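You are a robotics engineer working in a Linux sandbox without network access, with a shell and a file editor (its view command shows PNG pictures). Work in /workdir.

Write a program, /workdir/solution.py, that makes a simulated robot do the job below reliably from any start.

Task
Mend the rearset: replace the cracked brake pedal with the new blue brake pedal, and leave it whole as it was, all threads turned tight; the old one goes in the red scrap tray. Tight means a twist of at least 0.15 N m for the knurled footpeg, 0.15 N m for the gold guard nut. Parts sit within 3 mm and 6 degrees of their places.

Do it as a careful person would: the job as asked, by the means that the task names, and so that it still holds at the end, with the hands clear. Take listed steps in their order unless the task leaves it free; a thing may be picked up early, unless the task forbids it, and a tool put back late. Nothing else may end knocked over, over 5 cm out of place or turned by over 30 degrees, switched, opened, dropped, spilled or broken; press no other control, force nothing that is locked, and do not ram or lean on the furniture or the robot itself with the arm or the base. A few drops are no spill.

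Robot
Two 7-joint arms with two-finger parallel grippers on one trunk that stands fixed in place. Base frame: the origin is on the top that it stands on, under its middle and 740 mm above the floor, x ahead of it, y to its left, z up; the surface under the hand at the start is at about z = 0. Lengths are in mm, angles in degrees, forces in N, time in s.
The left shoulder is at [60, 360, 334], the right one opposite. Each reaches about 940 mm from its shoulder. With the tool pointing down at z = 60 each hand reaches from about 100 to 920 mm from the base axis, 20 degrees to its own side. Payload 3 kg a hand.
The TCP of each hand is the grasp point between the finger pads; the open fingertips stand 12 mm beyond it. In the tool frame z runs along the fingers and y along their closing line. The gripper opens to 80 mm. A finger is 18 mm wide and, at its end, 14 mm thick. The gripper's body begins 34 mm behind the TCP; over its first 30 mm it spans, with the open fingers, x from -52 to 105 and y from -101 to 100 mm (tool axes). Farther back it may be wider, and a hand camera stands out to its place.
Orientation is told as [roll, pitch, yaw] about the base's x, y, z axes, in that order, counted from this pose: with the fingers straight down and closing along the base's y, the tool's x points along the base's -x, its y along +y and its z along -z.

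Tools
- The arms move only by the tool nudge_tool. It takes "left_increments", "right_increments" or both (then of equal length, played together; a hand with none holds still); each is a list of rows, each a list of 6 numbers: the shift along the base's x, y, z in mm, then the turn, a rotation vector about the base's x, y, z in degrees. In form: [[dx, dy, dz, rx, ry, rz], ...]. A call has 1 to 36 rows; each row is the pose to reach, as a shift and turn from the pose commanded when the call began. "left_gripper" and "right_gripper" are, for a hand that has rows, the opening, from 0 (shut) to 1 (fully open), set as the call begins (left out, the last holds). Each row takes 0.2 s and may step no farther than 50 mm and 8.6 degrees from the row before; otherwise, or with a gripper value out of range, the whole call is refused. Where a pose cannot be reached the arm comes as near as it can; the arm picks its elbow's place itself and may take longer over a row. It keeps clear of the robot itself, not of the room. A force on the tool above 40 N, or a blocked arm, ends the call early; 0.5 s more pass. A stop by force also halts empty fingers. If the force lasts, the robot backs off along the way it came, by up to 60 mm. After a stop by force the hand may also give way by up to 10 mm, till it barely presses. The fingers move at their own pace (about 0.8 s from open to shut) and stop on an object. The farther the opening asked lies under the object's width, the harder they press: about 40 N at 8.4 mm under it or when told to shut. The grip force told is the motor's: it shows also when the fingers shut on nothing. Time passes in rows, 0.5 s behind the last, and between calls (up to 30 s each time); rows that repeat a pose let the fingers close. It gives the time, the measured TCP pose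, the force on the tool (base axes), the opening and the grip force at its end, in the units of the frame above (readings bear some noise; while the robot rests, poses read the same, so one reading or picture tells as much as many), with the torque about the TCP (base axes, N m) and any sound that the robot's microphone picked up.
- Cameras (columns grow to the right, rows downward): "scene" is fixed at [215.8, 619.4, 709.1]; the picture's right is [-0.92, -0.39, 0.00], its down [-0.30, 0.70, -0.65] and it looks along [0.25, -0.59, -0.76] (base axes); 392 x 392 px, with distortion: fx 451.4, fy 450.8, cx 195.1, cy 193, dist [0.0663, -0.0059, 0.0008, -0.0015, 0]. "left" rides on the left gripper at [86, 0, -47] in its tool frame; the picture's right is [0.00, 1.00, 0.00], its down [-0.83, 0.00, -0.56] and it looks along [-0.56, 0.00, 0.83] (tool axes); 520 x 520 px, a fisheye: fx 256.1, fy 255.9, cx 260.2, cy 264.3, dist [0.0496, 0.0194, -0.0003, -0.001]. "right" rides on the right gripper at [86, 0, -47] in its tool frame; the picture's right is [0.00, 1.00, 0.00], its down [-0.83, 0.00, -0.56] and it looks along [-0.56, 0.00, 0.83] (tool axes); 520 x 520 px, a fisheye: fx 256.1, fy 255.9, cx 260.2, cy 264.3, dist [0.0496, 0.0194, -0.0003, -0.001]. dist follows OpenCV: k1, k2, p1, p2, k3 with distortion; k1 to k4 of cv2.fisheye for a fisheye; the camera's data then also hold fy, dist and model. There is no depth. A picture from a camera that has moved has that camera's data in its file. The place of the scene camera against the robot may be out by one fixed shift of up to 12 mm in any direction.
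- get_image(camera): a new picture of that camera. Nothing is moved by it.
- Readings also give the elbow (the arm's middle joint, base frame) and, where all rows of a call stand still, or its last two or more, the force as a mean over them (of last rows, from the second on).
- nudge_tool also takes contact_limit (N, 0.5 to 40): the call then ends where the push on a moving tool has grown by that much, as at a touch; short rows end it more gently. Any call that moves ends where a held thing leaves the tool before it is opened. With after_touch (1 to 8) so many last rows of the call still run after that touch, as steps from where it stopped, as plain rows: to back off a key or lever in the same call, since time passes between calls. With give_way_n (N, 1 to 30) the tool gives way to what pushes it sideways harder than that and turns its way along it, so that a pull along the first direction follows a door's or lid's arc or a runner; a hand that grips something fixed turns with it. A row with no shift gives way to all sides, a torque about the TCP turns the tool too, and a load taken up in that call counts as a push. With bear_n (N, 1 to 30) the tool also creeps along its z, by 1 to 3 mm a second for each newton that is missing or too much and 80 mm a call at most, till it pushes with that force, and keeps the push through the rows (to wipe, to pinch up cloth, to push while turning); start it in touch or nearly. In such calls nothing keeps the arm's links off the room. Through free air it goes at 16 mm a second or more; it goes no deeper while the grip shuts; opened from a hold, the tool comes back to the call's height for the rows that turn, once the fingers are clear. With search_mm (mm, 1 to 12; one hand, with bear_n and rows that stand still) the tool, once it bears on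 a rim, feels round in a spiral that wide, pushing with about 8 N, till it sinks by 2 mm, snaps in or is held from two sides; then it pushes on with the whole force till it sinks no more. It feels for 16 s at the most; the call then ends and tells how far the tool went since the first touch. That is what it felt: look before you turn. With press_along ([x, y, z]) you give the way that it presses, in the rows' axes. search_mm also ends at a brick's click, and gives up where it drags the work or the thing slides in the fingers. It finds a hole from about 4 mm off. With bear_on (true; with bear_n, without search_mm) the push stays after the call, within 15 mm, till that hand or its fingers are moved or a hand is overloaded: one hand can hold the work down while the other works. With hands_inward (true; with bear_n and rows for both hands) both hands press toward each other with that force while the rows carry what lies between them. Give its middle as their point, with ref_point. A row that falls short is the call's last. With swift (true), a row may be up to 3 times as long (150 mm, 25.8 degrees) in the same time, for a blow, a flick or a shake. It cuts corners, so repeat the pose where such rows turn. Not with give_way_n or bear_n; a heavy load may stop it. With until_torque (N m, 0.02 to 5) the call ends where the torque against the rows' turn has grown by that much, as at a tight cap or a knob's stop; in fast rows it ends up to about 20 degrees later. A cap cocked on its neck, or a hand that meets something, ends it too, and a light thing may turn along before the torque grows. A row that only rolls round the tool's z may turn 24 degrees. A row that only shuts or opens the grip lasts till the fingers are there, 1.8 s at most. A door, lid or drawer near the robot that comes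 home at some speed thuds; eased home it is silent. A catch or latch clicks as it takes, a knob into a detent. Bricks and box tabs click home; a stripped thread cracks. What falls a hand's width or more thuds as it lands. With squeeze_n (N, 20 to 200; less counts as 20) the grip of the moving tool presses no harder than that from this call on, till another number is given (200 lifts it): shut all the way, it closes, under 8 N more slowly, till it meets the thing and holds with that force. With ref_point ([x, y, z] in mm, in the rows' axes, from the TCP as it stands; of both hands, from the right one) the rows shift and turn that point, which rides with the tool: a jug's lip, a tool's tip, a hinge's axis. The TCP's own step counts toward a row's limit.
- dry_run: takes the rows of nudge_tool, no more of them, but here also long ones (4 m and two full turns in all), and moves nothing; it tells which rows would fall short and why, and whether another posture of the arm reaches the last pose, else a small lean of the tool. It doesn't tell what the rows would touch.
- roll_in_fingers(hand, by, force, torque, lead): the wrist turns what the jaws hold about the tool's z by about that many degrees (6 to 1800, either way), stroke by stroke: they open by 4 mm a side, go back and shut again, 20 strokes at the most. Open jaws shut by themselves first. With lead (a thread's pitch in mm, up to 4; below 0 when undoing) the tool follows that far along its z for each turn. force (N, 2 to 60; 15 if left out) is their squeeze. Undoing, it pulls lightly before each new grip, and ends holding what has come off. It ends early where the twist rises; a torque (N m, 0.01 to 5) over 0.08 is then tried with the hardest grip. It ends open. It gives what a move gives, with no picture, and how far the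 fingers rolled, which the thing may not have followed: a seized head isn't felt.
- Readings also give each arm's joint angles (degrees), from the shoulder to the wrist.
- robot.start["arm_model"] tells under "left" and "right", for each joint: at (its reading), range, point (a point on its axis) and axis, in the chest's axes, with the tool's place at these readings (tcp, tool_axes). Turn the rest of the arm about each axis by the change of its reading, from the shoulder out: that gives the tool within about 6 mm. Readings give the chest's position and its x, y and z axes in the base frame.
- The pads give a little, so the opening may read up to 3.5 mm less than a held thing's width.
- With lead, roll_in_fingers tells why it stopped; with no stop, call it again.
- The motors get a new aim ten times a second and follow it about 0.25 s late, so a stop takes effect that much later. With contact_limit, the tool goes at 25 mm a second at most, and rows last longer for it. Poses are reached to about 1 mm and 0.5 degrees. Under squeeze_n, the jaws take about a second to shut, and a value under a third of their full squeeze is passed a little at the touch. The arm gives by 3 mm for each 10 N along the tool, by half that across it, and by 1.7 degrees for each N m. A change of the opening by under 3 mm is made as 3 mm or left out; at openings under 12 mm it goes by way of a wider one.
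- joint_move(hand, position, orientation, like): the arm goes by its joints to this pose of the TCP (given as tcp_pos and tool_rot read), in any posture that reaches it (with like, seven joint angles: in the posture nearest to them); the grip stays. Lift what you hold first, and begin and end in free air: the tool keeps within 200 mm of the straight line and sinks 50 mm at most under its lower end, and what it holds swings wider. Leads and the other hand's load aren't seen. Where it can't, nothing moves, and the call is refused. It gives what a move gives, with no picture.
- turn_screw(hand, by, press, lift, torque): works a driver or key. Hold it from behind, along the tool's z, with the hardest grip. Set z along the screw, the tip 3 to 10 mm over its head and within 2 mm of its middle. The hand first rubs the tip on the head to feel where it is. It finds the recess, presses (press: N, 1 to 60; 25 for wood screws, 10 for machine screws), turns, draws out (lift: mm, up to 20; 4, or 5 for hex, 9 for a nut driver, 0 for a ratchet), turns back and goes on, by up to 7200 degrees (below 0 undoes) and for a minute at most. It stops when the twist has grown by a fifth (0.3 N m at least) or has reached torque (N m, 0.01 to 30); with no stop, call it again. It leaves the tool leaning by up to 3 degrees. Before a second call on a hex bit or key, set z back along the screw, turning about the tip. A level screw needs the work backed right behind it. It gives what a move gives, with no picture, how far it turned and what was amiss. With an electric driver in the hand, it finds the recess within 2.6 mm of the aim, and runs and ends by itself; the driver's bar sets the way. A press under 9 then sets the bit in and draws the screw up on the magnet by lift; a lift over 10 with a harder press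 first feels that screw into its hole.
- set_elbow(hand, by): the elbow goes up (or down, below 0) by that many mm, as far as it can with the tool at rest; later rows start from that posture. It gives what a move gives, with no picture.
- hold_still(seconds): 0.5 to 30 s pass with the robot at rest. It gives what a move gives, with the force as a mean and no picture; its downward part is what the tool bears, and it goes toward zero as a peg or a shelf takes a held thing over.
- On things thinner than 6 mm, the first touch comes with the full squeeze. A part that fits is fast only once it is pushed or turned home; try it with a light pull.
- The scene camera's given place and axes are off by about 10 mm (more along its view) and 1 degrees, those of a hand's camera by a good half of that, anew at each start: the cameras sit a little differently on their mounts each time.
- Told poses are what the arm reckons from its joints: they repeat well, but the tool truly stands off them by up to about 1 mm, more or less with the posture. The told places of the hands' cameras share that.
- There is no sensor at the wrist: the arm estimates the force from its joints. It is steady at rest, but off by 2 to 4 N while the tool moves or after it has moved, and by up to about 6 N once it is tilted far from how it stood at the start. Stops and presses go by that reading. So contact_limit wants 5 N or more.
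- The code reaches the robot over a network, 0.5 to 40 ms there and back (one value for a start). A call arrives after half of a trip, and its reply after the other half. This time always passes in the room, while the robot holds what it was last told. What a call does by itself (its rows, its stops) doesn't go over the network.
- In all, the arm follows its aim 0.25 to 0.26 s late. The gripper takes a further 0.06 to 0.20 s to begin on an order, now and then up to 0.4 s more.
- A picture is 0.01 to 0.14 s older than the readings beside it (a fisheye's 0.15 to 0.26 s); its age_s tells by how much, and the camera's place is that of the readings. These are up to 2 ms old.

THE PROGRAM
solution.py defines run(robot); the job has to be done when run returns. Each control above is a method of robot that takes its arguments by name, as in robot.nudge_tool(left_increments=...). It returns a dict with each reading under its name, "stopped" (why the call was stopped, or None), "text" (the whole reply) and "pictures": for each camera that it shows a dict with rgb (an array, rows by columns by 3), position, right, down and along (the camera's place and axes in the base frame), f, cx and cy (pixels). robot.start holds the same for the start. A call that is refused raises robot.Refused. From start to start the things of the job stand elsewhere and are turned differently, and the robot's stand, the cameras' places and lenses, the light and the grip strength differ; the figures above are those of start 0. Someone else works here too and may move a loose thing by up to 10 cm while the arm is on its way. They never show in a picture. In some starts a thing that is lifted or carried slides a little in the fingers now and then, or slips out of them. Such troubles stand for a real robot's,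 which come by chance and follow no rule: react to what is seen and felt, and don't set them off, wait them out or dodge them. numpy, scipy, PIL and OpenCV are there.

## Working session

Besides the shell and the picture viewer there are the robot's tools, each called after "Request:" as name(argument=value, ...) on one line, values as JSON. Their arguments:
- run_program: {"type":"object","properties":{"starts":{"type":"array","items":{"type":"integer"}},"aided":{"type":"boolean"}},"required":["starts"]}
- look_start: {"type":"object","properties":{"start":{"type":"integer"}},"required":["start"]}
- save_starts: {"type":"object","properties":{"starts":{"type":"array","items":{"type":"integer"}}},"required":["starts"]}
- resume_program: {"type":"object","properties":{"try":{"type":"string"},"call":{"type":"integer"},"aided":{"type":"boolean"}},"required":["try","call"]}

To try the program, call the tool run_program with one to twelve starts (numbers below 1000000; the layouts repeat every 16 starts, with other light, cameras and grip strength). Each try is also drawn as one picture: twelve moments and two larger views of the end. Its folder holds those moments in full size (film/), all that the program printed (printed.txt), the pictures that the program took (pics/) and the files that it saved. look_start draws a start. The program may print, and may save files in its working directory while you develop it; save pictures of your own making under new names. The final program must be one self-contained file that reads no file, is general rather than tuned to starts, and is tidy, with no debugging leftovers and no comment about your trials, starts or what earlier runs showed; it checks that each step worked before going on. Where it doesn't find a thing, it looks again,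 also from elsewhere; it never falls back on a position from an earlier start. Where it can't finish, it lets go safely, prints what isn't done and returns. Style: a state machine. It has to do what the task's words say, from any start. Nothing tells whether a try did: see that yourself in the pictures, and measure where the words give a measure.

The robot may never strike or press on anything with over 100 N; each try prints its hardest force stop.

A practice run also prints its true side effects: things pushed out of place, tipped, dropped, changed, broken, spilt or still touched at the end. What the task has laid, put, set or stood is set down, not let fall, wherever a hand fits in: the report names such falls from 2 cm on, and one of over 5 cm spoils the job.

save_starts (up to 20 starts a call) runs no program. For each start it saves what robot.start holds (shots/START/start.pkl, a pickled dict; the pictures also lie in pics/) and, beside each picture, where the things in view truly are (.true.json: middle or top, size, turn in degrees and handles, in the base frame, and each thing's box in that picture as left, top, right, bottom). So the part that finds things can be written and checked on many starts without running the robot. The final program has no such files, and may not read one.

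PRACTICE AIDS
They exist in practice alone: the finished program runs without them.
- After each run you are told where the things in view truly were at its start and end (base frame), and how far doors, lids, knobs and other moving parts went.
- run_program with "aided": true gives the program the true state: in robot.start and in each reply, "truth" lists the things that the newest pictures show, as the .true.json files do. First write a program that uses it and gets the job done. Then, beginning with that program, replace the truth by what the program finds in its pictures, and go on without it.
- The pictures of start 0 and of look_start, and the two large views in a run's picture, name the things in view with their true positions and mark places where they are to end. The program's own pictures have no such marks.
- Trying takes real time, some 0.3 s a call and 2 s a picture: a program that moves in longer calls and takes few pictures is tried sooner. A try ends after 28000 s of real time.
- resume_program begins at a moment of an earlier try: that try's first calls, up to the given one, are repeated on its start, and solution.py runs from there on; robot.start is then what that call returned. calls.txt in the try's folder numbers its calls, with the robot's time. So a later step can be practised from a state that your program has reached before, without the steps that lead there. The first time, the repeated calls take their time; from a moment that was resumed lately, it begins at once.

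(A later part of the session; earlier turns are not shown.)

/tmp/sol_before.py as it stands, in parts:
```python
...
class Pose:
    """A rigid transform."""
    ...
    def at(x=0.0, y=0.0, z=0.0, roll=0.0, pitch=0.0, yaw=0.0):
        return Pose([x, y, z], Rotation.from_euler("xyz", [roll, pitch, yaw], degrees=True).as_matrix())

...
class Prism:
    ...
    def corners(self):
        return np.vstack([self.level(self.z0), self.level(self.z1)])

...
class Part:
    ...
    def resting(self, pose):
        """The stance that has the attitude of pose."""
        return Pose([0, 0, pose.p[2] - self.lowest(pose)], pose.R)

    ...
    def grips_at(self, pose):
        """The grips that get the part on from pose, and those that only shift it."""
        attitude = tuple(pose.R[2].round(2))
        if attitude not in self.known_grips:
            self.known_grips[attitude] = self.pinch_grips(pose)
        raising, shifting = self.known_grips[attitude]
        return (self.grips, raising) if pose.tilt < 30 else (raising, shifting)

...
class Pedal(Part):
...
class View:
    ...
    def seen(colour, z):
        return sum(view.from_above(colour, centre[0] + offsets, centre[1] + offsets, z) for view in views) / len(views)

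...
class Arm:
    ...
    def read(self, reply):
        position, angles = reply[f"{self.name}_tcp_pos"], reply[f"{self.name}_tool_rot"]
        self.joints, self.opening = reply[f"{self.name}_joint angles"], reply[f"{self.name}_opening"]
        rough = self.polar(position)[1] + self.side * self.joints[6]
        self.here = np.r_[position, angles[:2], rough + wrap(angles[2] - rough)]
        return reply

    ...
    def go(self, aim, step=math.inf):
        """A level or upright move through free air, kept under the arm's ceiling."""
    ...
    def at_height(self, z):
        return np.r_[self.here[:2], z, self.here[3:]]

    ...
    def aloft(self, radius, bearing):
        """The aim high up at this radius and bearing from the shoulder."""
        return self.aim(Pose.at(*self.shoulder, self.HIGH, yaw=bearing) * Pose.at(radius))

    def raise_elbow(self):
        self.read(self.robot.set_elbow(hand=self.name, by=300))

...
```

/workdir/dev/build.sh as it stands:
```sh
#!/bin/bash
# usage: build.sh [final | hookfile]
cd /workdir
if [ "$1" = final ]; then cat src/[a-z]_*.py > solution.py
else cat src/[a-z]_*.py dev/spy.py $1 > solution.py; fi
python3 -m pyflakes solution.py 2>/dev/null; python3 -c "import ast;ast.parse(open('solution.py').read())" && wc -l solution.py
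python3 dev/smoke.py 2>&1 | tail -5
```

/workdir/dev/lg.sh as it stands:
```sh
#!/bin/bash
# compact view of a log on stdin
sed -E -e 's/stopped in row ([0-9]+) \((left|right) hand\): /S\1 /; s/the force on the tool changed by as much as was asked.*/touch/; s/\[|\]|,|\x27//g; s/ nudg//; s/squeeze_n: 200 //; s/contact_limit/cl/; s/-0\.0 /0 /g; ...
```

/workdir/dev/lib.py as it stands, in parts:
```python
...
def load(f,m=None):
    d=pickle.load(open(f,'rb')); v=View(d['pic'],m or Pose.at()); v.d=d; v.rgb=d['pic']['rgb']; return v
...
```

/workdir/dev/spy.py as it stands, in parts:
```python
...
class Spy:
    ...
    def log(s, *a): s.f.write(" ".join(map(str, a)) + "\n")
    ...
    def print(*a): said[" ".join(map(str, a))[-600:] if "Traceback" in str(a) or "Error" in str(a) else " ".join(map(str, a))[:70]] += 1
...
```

```bash
cd /workdir && cat > /tmp/h_t.py <<'EOF'

def SETUP(job, spy):
    a = job.arms[1]
    spy.log("start", a.here, a.joints, [j["range"] for j in spy.start["arm_model"]["left"]["joints"]] if "arm_model" in spy.start and "joints" in spy.start["arm_model"]["left"] else "")
    a.go(a.at_height(a.HIGH))
    a.go(a.aloft(a.DRAWN_IN if a.joints[1] < 0 else 680, -45))
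    a.raise_elbow()
    a.raise_elbow()
    raise StopIteration
EOF
dev/build.sh /tmp/h_t.py; awk '$2>540 && $2<850' runs/050_start113/calls.txt | awk '{printf "%s:%s:%s ", $1,$2,substr($4,1,3)}' | fold -w 220; echo; ls runs/050_start113/pics | grep png | tr '\n' ' '; cat dev/mont.py; python3 - <<'EOF'
import pickle
s=pickle.load(open('/workdir/shots/0/start.pkl','rb')); print(str(s['arm_model']['left'])[:1200])
EOF
```

```text
1615 solution.py

SMOKE: returned early
270:540.6:hol 271:540.6:get 272:542.7:nud 273:547.0:nud 274:548.0:hol 275:548.0:get 276:549.1:nud 277:551.6:nud 278:553.4:nud 279:555.7:nud 280:557.8:nud 281:559.2:nud 282:562.1:nud 283:563.1:nud 284:564.8:nud 285:566.3:
nud 286:567.6:nud 287:568.6:nud 288:570.1:nud 289:571.1:hol 290:571.1:get 291:574.9:nud 292:575.9:hol 293:575.9:get 294:581.0:nud 295:582.4:nud 296:583.6:nud 297:584.6:hol 298:584.6:get 299:585.9:nud 300:589.6:nud 301:59
0.6:hol 302:590.6:get 303:595.4:nud 304:596.4:nud 305:597.5:nud 306:598.5:hol 307:598.5:get 308:599.5:nud 309:603.2:nud 310:604.3:nud 311:605.3:nud 312:606.3:hol 313:606.3:get 314:610.8:nud 315:612.8:nud 316:614.5:nud 31
7:615.5:hol 318:615.5:get 319:617.0:hol 320:617.0:get 321:618.6:nud 322:622.3:nud 323:623.8:nud 324:625.1:nud 325:626.1:hol 326:626.1:get 327:631.2:nud 328:632.3:nud 329:635.9:nud 330:636.7:set 331:639.5:joi 332:643.3:nu
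d 333:644.4:nud 334:645.5:hol 335:645.5:get 336:646.5:nud 337:650.2:nud 338:651.3:nud 339:652.2:nud 340:653.2:hol 341:653.2:get 342:658.1:nud 343:659.1:nud 344:661.2:nud 345:663.3:nud 346:664.4:nud 347:665.4:hol 348:665.
4:get 349:666.4:nud 350:667.5:nud 351:671.3:nud 352:672.2:nud 353:673.2:hol 354:673.2:get 355:678.4:nud 356:679.4:nud 357:680.3:nud 358:681.3:hol 359:681.3:get 360:682.5:hol 361:682.5:get 362:687.6:hol 363:687.6:get 364:
688.9:nud 365:689.8:nud 366:690.7:nud 367:691.7:hol 368:691.7:get 369:692.8:nud 370:696.5:nud 371:697.6:nud 372:698.5:nud 373:699.5:hol 374:699.5:get 375:704.6:nud 376:705.6:nud 377:707.4:nud 378:712.5:nud 379:713.8:nud 
380:715.1:nud 381:716.2:nud 382:718.3:nud 383:720.6:nud 384:721.6:nud 385:725.7:nud 386:727.0:nud 387:728.2:nud 388:729.1:nud 389:731.8:nud 390:732.7:nud 391:733.7:hol 392:733.7:get 393:734.8:nud 394:738.5:nud 395:739.6:
nud 396:740.5:nud 397:741.5:hol 398:741.5:get 399:746.2:nud 400:747.9:nud 401:753.0:nud 402:754.4:nud 403:756.1:nud 404:757.4:nud 405:759.7:nud 406:762.8:nud 407:765.3:nud 408:766.6:nud 409:768.0:nud 410:770.1:nud 411:77
2.8:nud 412:775.1:nud 413:776.2:nud 414:777.2:hol 415:777.2:get 416:778.5:hol 417:778.5:get 418:781.5:nud 419:782.8:nud 420:784.0:hol 421:784.0:get 422:785.2:hol 423:785.2:get 424:787.9:nud 425:789.1:hol 426:789.1:get 42
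7:790.3:hol 428:790.3:get 429:792.8:nud 430:793.8:hol 431:793.8:get 432:795.4:hol 433:795.4:get 434:796.6:hol 435:796.6:get 436:801.3:nud 437:804.4:nud 438:805.4:nud 439:806.4:hol 440:806.4:get 441:810.0:nud 442:811.1:nu
d 443:812.1:hol 444:812.1:get 445:813.3:nud 446:817.0:nud 447:818.1:nud 448:819.2:nud 449:820.2:hol 450:820.2:get 451:825.5:nud 452:826.7:hol 453:826.7:get 454:827.9:hol 455:827.9:get 456:830.4:nud 457:831.6:hol 458:831.
6:get 459:832.8:hol 460:832.8:get 461:835.4:hol 462:835.4:get 463:836.9:hol 464:836.9:get 465:838.2:hol 466:838.2:get 467:843.0:nud 468:848.1:nud 469:849.4:nud 
000_left.png 000_right.png 000_scene.png 012_right.png 017_right.png 024_right.png 029_right.png 033_right.png 036_right.png 040_right.png 053_left.png 059_left.png 065_left.png 070_left.png 074_left.png 078_left.png 081_left.png 147_right.png 225_right.png 295_right.png 315_right.png 320_right.png 335_right.png 339_right.png 344_right.png 348_right.png 353_right.png 360_right.png 365_right.png 367_right.png 373_right.png 383_right.png 389_right.png 396_right.png 403_right.png 408_right.png 410_right.png 412_right.png 417_right.png 423_right.png 442_right.png 448_right.png 466_right.png 468_right.png 472_right.png 474_right.png 477_right.png 479_right.png 483_right.png 485_right.png 487_right.png 492_right.png 496_right.png 502_right.png 505_right.png 507_right.png 510_right.png 512_right.png 515_right.png 517_right.png 519_right.png 525_right.png 529_right.png 535_right.png 540_right.png 542_right.png 545_right.png 548_right.png 551_right.png 553_right.png 555_right.png 557_right.png 559_right.png 565_right.png 573_right.png 579_right.png 585_right.png 587_right.png 590_right.png 592_right.png 595_right.png 597_right.png 599_right.png 601_right.png 603_right.png 609_right.png 613_right.png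 619_right.png 625_right.png 627_right.png 630_right.png 632_right.png 635_right.png 637_right.png 639_right.png 641_right.png 643_right.png 649_right.png 657_right.png 664_right.png 669_right.png 671_right.png 674_right.png 676_right.png 679_right.png 681_right.png 683_right.png 685_right.png 687_right.png 693_right.png 697_right.png 704_right.png 709_right.png 711_right.png 713_right.png 715_right.png 717_right.png 720_right.png 722_right.png 725_right.png 727_right.png 730_right.png 732_right.png 734_right.png 736_right.png 738_right.png import sys
from PIL import Image
# usage: mont.py out cols scale rot files...
out,cols,scale,rot=sys.argv[1],int(sys.argv[2]),float(sys.argv[3]),int(sys.argv[4])
ims=[Image.open(f).convert('RGB') for f in sys.argv[5:]]
ims=[i.rotate(rot).resize((int(i.width*scale),int(i.height*scale)),Image.LANCZOS) for i in ims]
w=max(i.width for i in ims);h=max(i.height for i in ims)
im=Image.new('RGB',(w*cols,h*((len(ims)+cols-1)//cols)))
for k,i in enumerate(ims): im.paste(i,(w*(k%cols),h*(k//cols)))
im.save(out)
{'at': [11.36, 13.7, 5.43, 105.94, -1.48, 60.4, 17.35], 'range': [[-164.0, 164.0], [-99.0, 99.0], [-164.0, 164.0], [6.0, 174.0], [-164.0, 164.0], [-33.0, 179.0], [-209.0, 119.0]], 'point': [[60.0, 360.0, 0.0], [60.0, 360.0, 0.0], [133.4, 345.3, 307.0], [210.1, 321.9, 287.6], [568.3, 212.1, 169.8], [568.3, 212.1, 169.8], [652.3, 185.8, 62.8]], 'axis': [[0.0, 0.0, -1.0], [0.197, 0.9804, 0.0], [-0.2323, 0.0467, -0.9715], [0.2863, 0.9579, -0.0224], [-0.83, 0.2596, 0.4936], [0.2986, 0.9544, 0.0001], [-0.0004, 0.0, 1.0]], 'slides': [False, False, False, False, False, False, False], 'tcp': [652.4, 185.8, -37.2], 'tool_axes': [[-1.0, 0.0003, -0.0004], [0.0003, 1.0, 0.0], [0.0004, 0.0, -1.0]]}
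```

Request:
resume_program(try="051_start116", call=239, aided=true)

```text
start 116: the program ran to its end; ended at 501 s after 4 calls; force stops 0; side effects: rs nut2 is still touched; picture: runs/052_start116/film.png
truly, at the start (base frame, mm): blue brake pedal middle [417.0, -222.0, 23.0], turned -100.0 degrees; heel guard middle [270.0, -49.0, 64.0], turned -81.0 degrees; knurled footpeg middle [252.0, -103.0, 87.0], turned -81.0 degrees; gold guard nut middle [285.0, -23.0, 66.0], turned -81.0 degrees; gold guard nut middle [299.0, -71.0, 66.0], turned -81.0 degrees; cracked brake pedal middle [254.0, -142.0, 53.0], turned -81.0 degrees; red scrap tray top [271.0, 143.0, 4.0], turned -81.0 degrees; rearset leaflet middle [613.0, -118.0, 133.0], turned -78.0 degrees; awning degreaser can middle [562.0, 435.0, 107.0], turned -81.0 degrees; awning copper paste tin middle [603.0, -536.0, 34.0], turned -81.0 degrees; awning silicone spray can middle [720.0, -512.0, 107.0], turned -81.0 degrees; steel drip pan middle [548.0, -541.0, 10.0], turned -81.0 degrees; red scrap tray middle [271.0, 143.0, 15.0], turned -81.0 degrees; steel drip pan middle [390.0, 406.0, 10.0], turned -81.0 degrees
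truly, at the end (base frame, mm): blue brake pedal middle [417.0, -222.0, 23.0], turned -100.0 degrees; heel guard middle [270.0, -49.0, 64.0], turned -81.0 degrees; knurled footpeg middle [440.0, 70.0, 40.0], turned 39.0 degrees; gold guard nut middle [420.0, 230.0, 8.0], turned 8.0 degrees; gold guard nut middle [379.0, 42.0, 425.0], turned -67.0 degrees; cracked brake pedal middle [254.0, -142.0, 53.0], turned -80.0 degrees; red scrap tray top [271.0, 143.0, 4.0], turned -81.0 degrees; awning copper paste tin middle [603.0, -536.0, 34.0], turned -81.0 degrees; rearset leaflet middle [613.0, -118.0, 133.0], turned -78.0 degrees; awning silicone spray can middle [720.0, -512.0, 107.0], turned -81.0 degrees; red scrap tray middle [271.0, 143.0, 15.0], turned -81.0 degrees; steel drip pan middle [548.0, -541.0, 10.0], turned -81.0 degrees
```

```bash
cd /workdir && dev/lg.sh < runs/052_start116/log.txt; cd runs/050_start113/pics && python3 /workdir/dev/mont.py /tmp/m.png 4 0.75 0 335_right.png 339_right.png 344_right.png 348_right.png 353_right.png 360_right.png 367_right.png 373_right.png 417_right.png 423_right.png 442_right.png 448_right.png 466_right.png 468_right.png 496_right.png 502_right.png
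```

```text
start 400.5 -70.2 97.4 0.2 0.2 25.6 163.7 -57.5 -109.6 121.8 -68.5 58.5 119.1 
 1 496 L 9x0 0 332.6 0 0 0 -> 399.6 -70 429.8 0.2 0.5 25.6 F -0.1 -1.3 -1 op 19.7 j 141 -22 -78 106 -21 79 93 
 2 498 L 11x-21.4 111.8 0.2 -0.3 -0.5 -70.6 -> 378.8 42 430.2 0.1 -0.2 -45.1 F 1.4 -2.6 0.6 op 19.7 j 126 -52 -58 122 -42 91 35 
 3 500 L set_ {by: 300} -> 379.1 42.3 429.9 0.1 -0.1 -45 F 1 -1 -0.8 op 19.7 j 84 -24 -33 125 -14 76 12 {left hand out of reach approached as fa: row 1}
 4 501 L set_ {by: 300} -> 379.2 42.1 430 0.1 -0.1 -45 F 1.7 -0.9 -0.8 op 19.7 j 69 -21 -20 125 -8 75 6 {left hand out of reach approached as fa: row 1}
```

View /tmp/m.png

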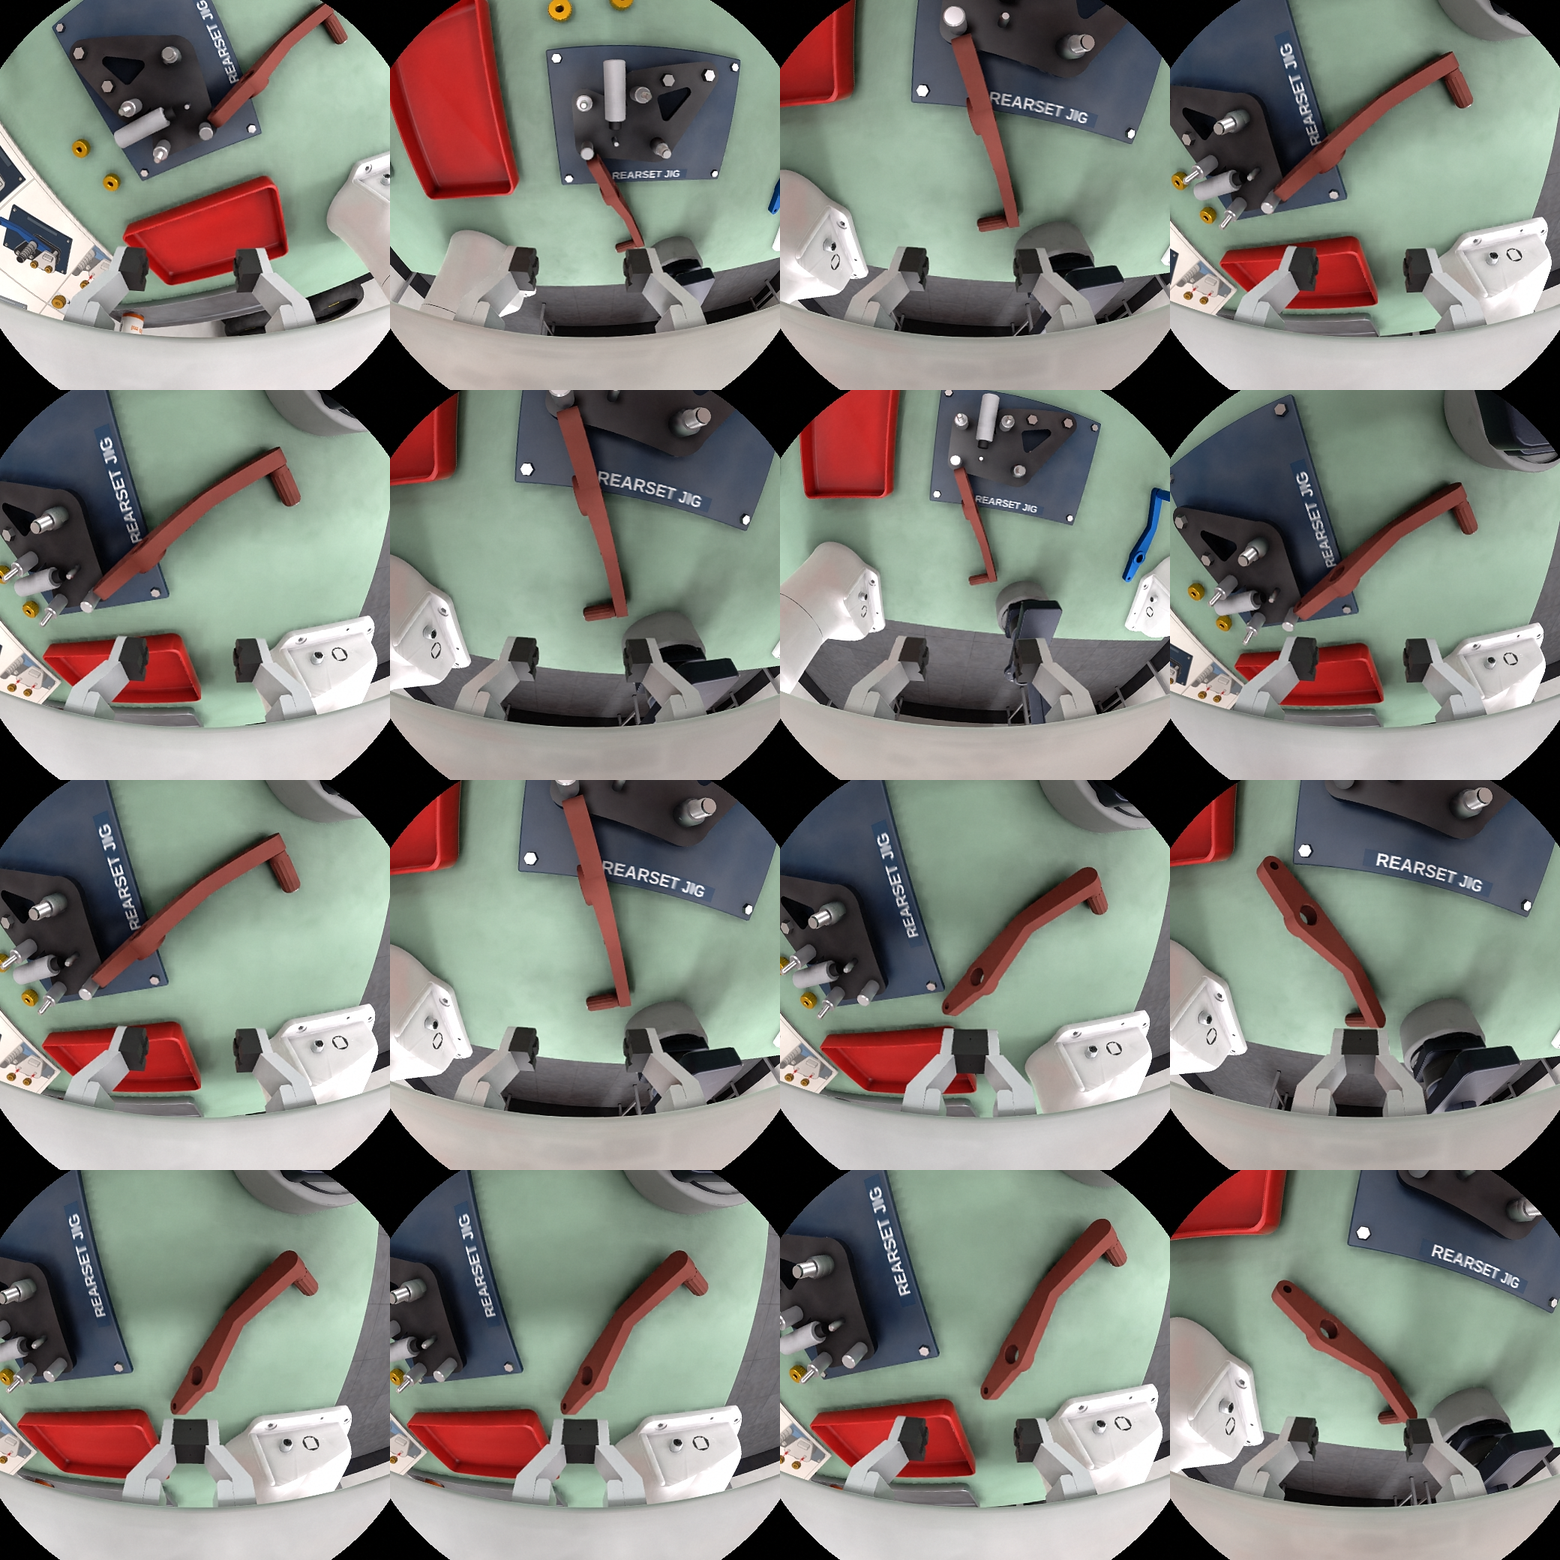

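```bash
cd /workdir && cat src/c_vision.py | sed -n '/^def match/,$p'; cat dev/offline.py; cat dev/drops.py; cat dev/mc.py; cat dev/e2e.py
```

```text
def match(views, prisms, stances, centre, radius, cell=2.5, allowed=None):
    """Slides the prisms, in each stance, over the pictures as seen from above. Returns the best score and its pose."""
    groups = {}
    for prism in prisms:
        if prism.colour:
            groups.setdefault(prism.colour, []).append(prism)
    half = int(max(np.linalg.norm(prism.corners(), axis=1).max() for prism in prisms) / cell) + 5
    count = int(radius / cell)
    offsets = np.arange(-count - half, count + half + 1) * cell
    x, y = np.meshgrid(centre[0] + offsets[half:-half], centre[1] + offsets[half:-half])
    barred = np.zeros(x.shape, bool) if allowed is None else ~allowed(np.stack([x, y], -1))

    @functools.cache
    def seen(colour, z):
        return sum(view.from_above(colour, centre[0] + offsets, centre[1] + offsets, z) for view in views) / len(views)

    best_pose, best_score = None, -np.inf
    for stance in stances:
        score = 0
        for colour, group in groups.items():
            inside = np.zeros((2 * half + 1,) * 2, np.uint8)
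            for prism in group:
                corners = np.rint(stance(prism.corners())[:, :2] / cell + half).astype(np.int32)
                cv2.fillConvexPoly(inside, cv2.convexHull(corners), 1)
            around = cv2.dilate(inside, np.ones((7, 7), np.uint8)) - inside
            template = (inside / inside.sum() - around / around.sum()).astype(np.float32)
            top = max(stance(group[0].level(z))[:, 2].mean() for z in (group[0].z0, group[0].z1))
            score = score + cv2.matchTemplate(seen(colour, round(top)), template, cv2.TM_CCORR) / len(groups)
        score[barred] = -1
        i = np.unravel_index(score.argmax(), score.shape)
        if score[i] > best_score:
            best_pose, best_score = stance.shifted(x[i], y[i]), score[i]
    return best_score, best_pose


def find(view, prisms, stances, centre, radius, cell):
    """The pose of a thing that stands on the table within radius of centre, or None."""
    score, pose = match([view], prisms, stances, centre, radius, cell)
    if score < 0.3:
        return None
    pose, agreement = fit([view], prisms, pose, LEVEL if len(stances) > 1 else LEVEL[:2])
    return pose if agreement > 0.3 else None


def recognise(views, part, centre, bench):
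    """The pose of a part near centre, however it lies and on whatever it lies; None if it isn't there."""
    highest = min(66, bench.heights[bench.cells(block_points(-60, 60, -60, 60, 0) + centre)].max())
    found = []
    for shape, stances in part.rests:
        levels = [match(views, shape, [stance.shifted(z=z) for stance in stances], centre, 60, part.cell)
                  for z in np.arange(0, highest + 1, 6)]
        for (score, pose), flat in ((levels[0], True), (max(levels, key=first), False)):
            pose, agreement = fit(views, shape, pose, LEVEL if flat else range(6))
            under = bench.heights[bench.cells(pose(part.corners))]
            borne = np.median(under) == 0 if flat else -3 < part.lowest(pose) < under.max() + 6
            if score > 0.45 and agreement > 0.3 and borne:
                found.append((score + agreement + 0.15 * flat, pose))
    return max(found, key=first)[1] if found else None


def calibrate(views, mount, jig):
    """Fits the camera's true place on its hand and the jig's pose to pictures of the whole rearset."""
    def unpack(values):
        return mount * Pose.at(*values[:6]), jig.moved(np.r_[values[6:8], 0, 0, 0, values[8]])

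    def misfits(values):
        trial_mount, trial_jig = unpack(values)
        return np.concatenate([view.misfit(found, trial_jig, view.told * trial_mount)
                               for view, found in zip(views, edges)] + [0.1 * values])

    for reach in (25, 16, 10, 6, 3, 2, 2):
        prisms = [PLATE] + FITTED_NUTS + (PLATE_BOLTS + BRACKET_BOLTS if reach < 8 else [])
        edges = [view.edges(prisms, jig, reach, fine=False) for view in views]
        result = least_squares(misfits, np.zeros(9), loss="cauchy", f_scale=max(0.4, reach / 5))
        mount, jig = unpack(result.x)
        for view in views:
            view.camera = view.told * mount
    return mount, jig, (np.abs(result.fun) < 1.0).sum() / max(1, sum(found[3] for found in edges))


exec(open('/workdir/dev/lib.py').read())
class Fake:
    wall=999
    class Refused(Exception): pass
    def __init__(s):
        s.h={'left':np.array([300.,0,330,0,0,0]),'right':np.array([430.,-620,430,0,0,-35])}; s.op={'left':80,'right':80}; s.start=s.reply(); s.paths=[]; s.t=0; s.state=''
    def reply(s,stop=None):
        r={'stopped':stop}
        for n,h in s.h.items():
            side=1 if n=='left' else -1; az=math.degrees(math.atan2(h[1]-360*side,h[0]-60))
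            r[n+'_tcp_pos']=h[:3].tolist(); r[n+'_tool_rot']=[h[3],h[4],wrap(h[5])]; r[n+'_joint angles']=[0]*6+[(h[5]-az)*side]; r[n+'_opening']=s.op[n]; r[n+'_force']=[0,0,0]
        return r
    def hold_still(s,**k): return s.reply()
    def set_elbow(s,**k): return s.reply()
    def dry_run(s,**k): return {'text':'every row is in reach'}
    def nudge_tool(s,**k):
        n='left' if 'left_increments' in k else 'right'; o=Pose.at(*s.h[n]); prev=np.zeros(6)
        assert len(k[n+'_increments'])<=36
        for row in k[n+'_increments']:
            row=np.array(row); assert np.linalg.norm(row[:3]-prev[:3])<=50 and np.linalg.norm(row[3:]-prev[3:])<=8.6; prev=row
            p=o.moved(row); s.h[n]=np.r_[p.p,p.angles[:2],s.h[n][5]+wrap(p.yaw-s.h[n][5])]; s.t+=.2
            if s.job.part and s.job.part.place=='hand': s.paths.append(s.h[n].copy())
            pts=np.vstack([s.job.hand_points(p),p(disc(0,0,60,0,175,step=20).level(175))])
            s.wall=min(s.wall,600-s.job.jig.inverse()(pts)[:,1].max())
            for t in s.things:
                q=Pose.at(*t['centre'][:2],yaw=t['yaw']).inverse()(pts); sx,sy,sz=t['size']
                top=sz*np.clip(0.5+q[:,1]/sy+0.08,0,1) if 'leaflet' in t['name'] else t['centre'][2]+sz/2
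                d=np.max([abs(q[:,0])-sx/2,abs(q[:,1])-sy/2,(q[:,2]-top)*(.6 if 'leaflet' in t['name'] else 1)],0).min()
                if d<min(s.clear.values(),default=999): s.worst=(t['name'][-12:],t['centre'],t['size'],t['yaw'],s.state,s.job.part.name,s.h[n].round().tolist())
                s.clear[t['name'][-5:]]=min(s.clear.get(t['name'][-5:],999),round(d))
        s.t+=.5
        if n+'_gripper' in k: s.op[n]=k[n+'_gripper']*80 or s.job.grip.width
        return s.reply()
def setup(run):
    f=Fake(); job=f.job=Job(f); c=cal(run); M=[m for m in metas(run) if m['state']=='survey']
    views=[mview(run,m,c[m['cam']][0]) for m in M]
    for a in job.arms: a.mount,a.jig=c[a.name]
    job.jig=c['left'][1]; job.arm=job.arms[1]; job.arms[0].resting=True
    for p in job.parts: p.pose=UP(M[-1]['poses'][p.name][0]); p.place=M[-1]['poses'][p.name][1]
    job.tray=job.find_anywhere('tray',TRAY,views[7:]); job.bench=Bench(views,job.bodies())
    f.things=list({(t['name'],tuple(t['centre'])):t for m in M for t in m['truth'] or [] if 'centre' in t and any(k in t['name'] for k in('pan','leaflet','awning'))}.values()); f.clear={}
    return f,job
def picture(job,f,extra):
    job.bench.set(job.bodies()); h=job.bench.padded[0]
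    im=cv2.applyColorMap(np.uint8(np.clip(np.sqrt(h/280)*255,0,255)),cv2.COLORMAP_VIRIDIS)[...,::-1]
    im=cv2.resize(im,None,fx=2.5,fy=2.5,interpolation=cv2.INTER_NEAREST).copy()
    px=lambda p:np.int32(np.round((np.asarray(p)[...,:2]-[-100,-850])/2+1))
    for body,pose,col in extra:
        for pr in body: cv2.polylines(im,[px(pose(pr.level(0)))],True,col,1)
    for p in f.paths: cv2.circle(im,tuple(px(p).tolist()),1,(255,255,255),-1)
    return im[170:680,40:340].transpose(1,0,2)[::-1,::-1]
if __name__=='__main__':
    ims=[]; find0=find; find=lambda v,*a,**k: v.pose if isinstance(v,Part) else find0(v,*a,**k)
    for run in sys.argv[1:]:
        f,job=setup(run); extra=[(job.new.body,job.new.pose,(0,200,255))]; out=[]; t0=time.time()
        for a in job.arms: a.look=lambda: None
        job.single_out=lambda part,view: part
        job.find_tray=lambda: job.look_down_on(job.tray.p)
        def uns():
            a=job.arm; a.go(a.aim(a.twisted(a.here[:3]+[0,0,8],30))); job.grip=Grip(Pose.at(z=job.part.grips[0].hand.p[2]),job.grip.width); return State.LIFT
        job.unscrew=uns
        job.out_of_place=lambda parts: []
        job.inspect=lambda: State.DONE
        def down():
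            a=job.arm; a.go(a.aim(job.goal*job.grip.hand)); hs=[p[2] for p in f.paths[n0[0]:]]
            out.append('%s:%s>%s r%.0f/%.0f tw%.0f/%.0f z%.0f'%(a.name[0].upper(),job.part.name[:2]+job.part.name[-1],job.bound_for[:2],r0[0],a.polar(a.here)[0],r0[1],a.twist(a.pose),max(hs)))
            if job.bound_for!='jig': extra.append((job.part.body,job.goal,(255,60,60)))
            return State.RELEASE
        n0=[0]; r0=[0,0]; lift=job.lift
        def lift2():
            n0[0]=len(f.paths); r0[:]=job.arm.polar(job.arm.here)[0],job.arm.twist(job.arm.pose); return lift()
        job.lift=lift2; job.lay=job.mount=down
        state=State.PLAN
        try:
            while state is not State.DONE: f.state=state.name; state=getattr(job,state.name.lower())()
        except Trouble as e: out.append('TROUBLE %s'%e)
        print(run[4:],'w%.0f %.0f'%(f.wall,f.t),min(f.clear.values()),len(out),max(int(o.split(' z')[-1]) for o in out if ' z' in o),(f.worst,' | '.join(out)) if len(sys.argv)<6 else out[-1]*('TROUBLE' in out[-1])); ims.append(picture(job,f,extra))
    sheet(ims,3)
exec(open('/workdir/dev/lib.py').read())
KEY={"footpeg": "footpeg", "heel guard": "heel", "cracked pedal": "cracked", "blue pedal": "blue"}
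def drops():
    """(run, part name, truth, metas) for each test drop"""
    import re
    for d in sorted(glob.glob('/workdir/runs/014_*')):
        run=os.path.basename(d); M={m['n']:m for m in metas(run)}; cur=None; out=[]
        for l in open(d+'/log.txt'):
            if l.startswith('DROP'): cur=[l[5:].strip(),None,[]]; out.append(cur)
            elif l.startswith('PLAN'): cur=None
            elif cur and ' PIC ' in l: cur[2].append(M[int(l.split()[0])])
            elif cur and l.startswith('RESULT'):
                t=eval(re.match(r'RESULT (.*) h (\d+) (.*)',l)[3]); cur[1]=t and t[1]
        for c in out:
            if c[1]: yield (run,*c)
"""Monte Carlo: a part lies somewhere near the jig; can the planner get it on?"""
__name__='x'
exec(open('/workdir/dev/offline.py').read())
import warnings,collections; warnings.simplefilter('ignore')
kind=sys.argv[1]; N=int(sys.argv[2]); rng=np.random.default_rng(1)
RUNS=['019_start%d'%s for s in (32,33,34,35,37,38,39,41,43,44,45,46)]+['017_start%d'%s for s in (4,8,26,15)]
res=collections.Counter(); ims=[]; T=[]
for run in RUNS:
    f,job=setup(run); home={p:(p.pose,p.place) for p in job.parts}; err=list(job.errands)
    for k in range(N):
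        for p,(a,b) in home.items(): p.pose,p.place=a,b
        part={'peg':job.footpeg,'nut':job.nuts[1],'nutside':job.nuts[1],'nutdown':job.nuts[1],'guard':job.parts[3],'guarddown':job.parts[3],'pedal':job.new,'pedalside':job.new,'pegup':job.footpeg}[kind]
        for p in job.parts[:4]:
            if p is part: break
            job.errands=[(p,'table')]; job.plan(); hand=p.pose*job.grip.hand
            p.pose=job.goal_for(p,'table',job.arm,job.grip,job.arm.twisted(hand.p,30) if p.pitch else hand)[1]; p.place='table'
        if part is job.new: job.old.place='lost'
        job.bench.set(job.bodies(without=part))
        st=part.rests[{'peg':1,'guarddown':1,'nutside':1,'nutdown':2,'pedalside':1+k%2}.get(kind,0)][1][0]
        while True:
            pose=(Pose.at(yaw=rng.uniform(0,360))*st); c=pose(part.corners.mean(0)); w=job.jig([0,60,0])+rng.normal(0,110,3)
            pose=pose.shifted(*(w-c)[:2])
            if job.bench.heights[job.bench.cells(np.vstack([pose(part.corners),w]))].max()==0: break
        part.pose=pose; part.place='table' if pose.tilt<1 else 'astray'; want='jig' if pose.tilt<1 else 'table'; out=[]; extra=[(part.body,pose,(255,0,0))]; t0=time.time(); f.paths=[]
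        for step in range(5):
            job.errands=[(part,want)]
            try:
                while (nx:=job.plan()) is State.PLAN: pass
                if nx is State.SHOVE:
                    push=min(job.pushes(job.part),key=first,default=None)
                    if not push: raise Trouble()
                    d=push[3].p-push[2].p; job.part.pose=job.part.pose.shifted(*d*(1-8/np.linalg.norm(d))); out.append('P'); continue
            except Trouble: out.append('X'); break
            p=job.part; hand=p.pose*job.grip.hand; bad=job.bench.rise_needed(hand(job.grip.fingers))>0
            p.place='hand'; job.arm.here=job.arm.aim(hand.shifted(z=12)); f.h[job.arm.name]=job.arm.here.copy(); job.arm.opening=f.op[job.arm.name]=job.grip.width
            try: job.carry()
            except Trouble as e: out.append('C:%s'%str(e)[:20]); break
            out.append(('o' if p is not part else 's' if job.aside else 'r')+'!'*int(bad))
            p.pose=job.goal; p.place='table'; extra.append((p.body,p.pose,(255,255,0)))
            if p is part and (job.bound_for=='jig' or (want=='table' and job.goal.tilt<part.tipping)): break
            if job.goal.tilt>p.tipping: p.place='astray'
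        if len(sys.argv)>3: print(run,out,round(time.time()-t0,1),flush=True)
        res[' '.join(out)]+=1; T.append(time.time()-t0)
        if out[-1][0] in 'XCo' and len(ims)<12: part.place='astray'; ims.append(picture(job,f,extra)[60:260,80:420])
print(kind,dict(res.most_common()),'cpu mean %.1f max %.1f'%(np.mean(T),max(T)))
if ims: sheet(ims,3,'/tmp/mc_%s.png'%kind)
"""Whole state machine, kinematics only; one loose thing is moved by up to 10 cm."""
__name__='x'
exec(open('/workdir/dev/offline.py').read())
import warnings,collections; warnings.simplefilter('ignore')
seed=int(sys.argv[1]); far=float(sys.argv[2]); find0=find; find=lambda v,*a,**k: v.pose if isinstance(v,Part) else find0(v,*a,**k)
import builtins; ims=[]; okc=0
for n,run in enumerate(sys.argv[3:]):
    rng=np.random.default_rng(seed*100+n); f,job=setup(run); out=[]; t0=time.time()
    job.new.pose=job.new.pose.moved(np.r_[rng.normal(0,2,2),0,0,0,rng.normal(0,1)]); extra=[(job.new.body,job.new.pose,(0,200,255))]
    print=lambda *a: out.append('<%s>'%' '.join(map(str,a)).replace('the ','')[:40])
    for a in job.arms: a.look=lambda: None
    job.single_out=lambda part,view: part
    job.find_tray=lambda: job.look_down_on(job.tray.p)
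    def uns():
        a=job.arm; a.go(a.aim(a.twisted(a.here[:3]+[0,0,8],110))); job.grip=Grip(Pose.at(z=job.part.grips[0].hand.p[2]),job.grip.width); return State.LIFT
    def down():
        a=job.arm; a.go(a.aim(job.goal*job.grip.hand)); out.append(a.name[0].upper()+job.part.name[:2]+'>'+job.bound_for[:2]+'%.0f'%max(p[2] for p in f.paths[-40:]))
        if job.bound_for!='jig': extra.append((job.part.body,job.goal,(255,60,60)))
        return State.RELEASE
    victim=[job.parts[rng.choice([0,1,2,3,5,5,5])]]; sight=job.sight; shove=job.shove
    def sight2():
        p=job.part
        if victim and p is victim[0] and p.place=='table' and far:
            victim.pop(); job.bench.set(job.bodies(without=p))
            for _ in range(200):
                q=p.pose.shifted(*Pose.at(yaw=rng.uniform(0,360))([rng.uniform(40,far),0,0]))
                if job.bench.room[job.bench.cells(q(p.corners))].min()>8: p.pose=q; break
            out.append('MOVED'); extra.append((p.body,p.pose,(255,0,255))); return State.PLAN
        return sight()
    def shove2():
        push=min(job.pushes(job.part),key=first,default=None); shove(); out.append('SHOVE')
        d=push[3].p-push[2].p; job.part.pose=job.part.pose.shifted(*d*(1-8/np.linalg.norm(d))); return State.SEARCH
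    def search():
        job.part.place='table'; return State.PLAN
    job.unscrew=uns; job.out_of_place=lambda parts: []; job.inspect=lambda: State.DONE; job.lay=job.mount=down; job.sight=sight2; job.search=search; job.shove=shove2; job.ATTEMPTS=30; job.survey=lambda: State.PLAN
    job.run(); ok=not job.errands; okc+=ok
    odd=[k+('x%d'%v if v>1 else '') for k,v in collections.Counter(o for o in out if o[0] in '<S').items()]
    if odd or time.time()-t0>15: builtins.print('L%d'%(int(run[9:])%16),'OK' if ok else 'FAIL','%.0fs'%(time.time()-t0),sum('>' in o[1:5] for o in out),' '.join(odd),flush=True)
    if not ok: ims.append(picture(job,f,extra))
builtins.print(okc,'of',n+1)
if ims: sheet(ims,3,'/tmp/e2e_%d.png'%seed)
```

```bash
cd /workdir && cat dev/h_drop.py; cat dev/ed.py; cat > /tmp/st.py <<'EOF'
exec(open('/workdir/dev/lib.py').read())
from scipy.spatial import ConvexHull
p=Pedal('b','blue'); pts=np.vstack([q.corners() for q in p.body])
g=np.mgrid[-56:133:1,-25:18:1,0.5:46:1].reshape(3,-1).T.astype(float); ins=np.zeros(len(g),bool)
for q in p.body:
    h=ConvexHull(q.ring); ins|=((g[:,:2]@h.equations[:,:2].T+h.equations[:,2]).max(1)<0)&(g[:,2]>q.z0)&(g[:,2]<q.z1)
c=g[ins].mean(0); print('com',c.round(1),'mid',p.middle.round(1))
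H=ConvexHull(pts); seen=[]
for s,e in zip(H.simplices,H.equations):
    n=e[:3]; d=-(c@n+e[3]); f=c+d*n
    if (H.equations[:,:3]@f+H.equations[:,3]).max()<1e-3 and not any(n@m>.9995 for m in seen):
        seen.append(n); up=-n; roll=math.degrees(math.atan2(up[1],up[2])); pitch=-math.degrees(math.asin(up[0]))
        st=p.resting(Pose.at(roll=roll,pitch=pitch)); a,b=p.grips_at(st)
        print('roll %.1f pitch %.1f com h %.1f mid h %.1f'%(roll,pitch,d,st(p.middle)[2]),len(a),len(b))
EOF
python3 /tmp/st.py; grep -n "SIGHT cracked" -A14 runs/051_start113/log.txt | grep -v " T " | dev/lg.sh 150; grep -n "^CARRY cracked" -A6 runs/051_start113/log.txt | grep -v " T " | dev/lg.sh 170
```

```text
LIMIT = 2200
def SETUP(job, spy):
    import random
    rnd = random.Random(int(spy.start["pictures"]["scene"]["rgb"].sum()))
    peg, n1, n2, g, old, new = job.parts
    job.errands = [(peg, "table"), (peg, "jig"), (n1, "table"), (n1, "jig"), (n2, "table"), (g, "table"), (g, "jig"), (old, "tray"), (new, "jig")]
    plan = set(job.errands) - {(n2, "table")}; job.ATTEMPTS = 10000; last = [0, None]
    for arm in job.arms:
        def freely(aims, arm=arm, plain=arm.play_freely):
            key = job.errands and job.errands[0]
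            if spy.state == "carry" and key in plan and not job.aside and (np.linalg.norm(aims[-1][:2] - arm.here[:2]) > 40 or rnd.random() < 0.25):
                plan.discard(key); k = rnd.randint(1, len(aims))
                plain(aims[:k])
                arm.play(aims[k - 1:k + 1], **{arm.name + "_gripper": (job.grip.width + 20) / 80}); arm.jaws(0)
                spy.log("DROP", job.part.name, arm.here.round(), "jig", job.jig.inverse()(arm.here[:3]).round())
                last[:] = job.attempts, job.part
                raise Trouble("-")
            plain(aims)
        arm.play_freely = freely
    carry, planning = job.carry, job.plan
    def carry2():
        if job.errands[0][1] == "jig" and job.errands[0] not in plan and job.part is not new and not job.aside: job.errands[0] = (job.part, "table")
        return carry()
    def plan2():
        if last[1] and job.attempts > last[0] + 16 and job.part is last[1]:
            spy.log("FAILED", job.part.name); print("FAILED", job.part.name)
            job.errands = [e for e in job.errands if e[0] is not last[1]]; last[1] = None
        return planning()
    job.carry, job.plan, job.inspect = carry2, plan2, lambda: State.DONE
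def sub(f,a,b):
    f={'a':'src/a_geometry.py','b':'src/b_things.py','c':'src/c_vision.py','d':'src/d_arm.py','e':'src/e_bench.py','f':'src/f_job.py'}.get(f,f)
    s=open('/workdir/'+f).read(); assert s.count(a)==1,(f,s.count(a),a); open('/workdir/'+f,'w').write(s.replace(a,b))
com [39.5 -5.2  8.3] mid [38.4 -4.2 22.7]
roll 116.2 pitch -6.2 com h 15.5 mid h 10.0 0 30
roll -90.0 pitch 6.5 com h 15.7 mid h 14.8 2 10
roll 90.0 pitch -7.8 com h 15.2 mid h 16.1 18 51
roll -0.0 pitch 0.0 com h 8.3 mid h 22.7 2 294
363:SIGHT cracked pedal t=538
364- 271 540 R 6x0 0 195.5 0 0 0 -> 464.4 10.4 270.3 -0.2 0 0.3 F -0.6 0.9 0.4 op 29.2 j 26 4 17 123 -2 53 44 
365- 272 543 R 9x-104.2 257.2 -0.3 0.2 0 0 -> 360.4 267.3 270 -0.1 0.1 0.2 F 1 -1.3 -0.1 op 29.2 j 46 31 22 86 -12 65 71 
366- 274 PIC right
367- = right cracked pedal jig pose 228.7 38.66 31 0 0 -97.62 grip 0 0 14 0 0 172 goal 420 10 0 0 0 180 table cpu 0.2
369-GRASP cracked pedal t=544
370- 275 545 R 1x0 0 0 0 0 0 {gripper: 0.59} -> 360.3 267.5 269.7 0 0.2 0.2 F 1 -1.2 -0.2 op 47.1 j 46 31 22 86 -12 65 71 
371- 276 548 R 11x-132.4 -229.5 0 0.1 -0.2 74 -> 228.4 38.5 269.6 0 -0.2 73.9 F -0.8 -0.5 0.2 op 47.1 j 38 -17 28 145 10 50 -15 
372- 277 549 R 6x-0.5 -0.5 -184.6 -0.2 0.1 0.3 -> 227.3 38.1 84.8 0 0 74.5 F 0 -1.6 2.3 op 47.1 j 38 13 26 150 -17 20 5 
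373- 278 551 R 8x0.6 -0.1 -31.8 0 0 -0.3 {cl: 9} -> 228.7 37.4 53.5 0 0 74.5 F 0.4 -0.5 2 op 47.1 j 42 18 20 148 -24 16 10 
374- 279 554 R 8x-0.8 0.6 -8.5 0 0 -0.3 {cl: 9} -> 227.8 38.1 44.5 0 0 73.9 F -1.2 -0.5 2.6 op 47.1 j 43 20 19 148 -26 15 12 
375- 280 555 R 1x0 0 0 0 0 0 {gripper: 0} -> 227.8 38.2 44.5 0 -0.1 74 F -1 -0.7 2.5 op 29.2 j 43 20 19 148 -26 15 12 
376- = right cracked pedal jig pose 227.85 37.97 31 0 0 -97.8 grip 0 0 13.5 0 0 171.7 goal 420 10 0 0 0 180 table cpu 0.1
381:CARRY cracked pedal t=558
382- 282 559 R 2x0 0 6.5 0 0 0 -> 227.5 38 95.3 0 -0.1 74 F -0.3 -0.8 -2.2 op 29.2 j 36 10 28 150 -14 21 3 
383- 283 562 R 14x130.5 220.6 0.2 -0.1 0.1 -90 -> 358.1 259.3 95.7 0 0.2 -15.9 F -1.3 -1.6 -0.5 op 29.2 j 58 42 7 94 -6 45 84 
384- 284 563 R 3x-0.1 -0.7 -46.2 -0.1 -0.2 -0.1 -> 358.3 258.1 49.2 0.1 -0.1 -16.4 F -0.7 0.6 0.2 op 29.2 j 59 46 6 93 -7 41 85 
385- = right cracked pedal hand pose 227.85 37.97 31 0 0 -97.8 grip 0 0 13.5 0 0 171.7 goal 358 258.61 4 0 0 172.31 tray cpu 0.1
387-LAY cracked pedal t=563
```

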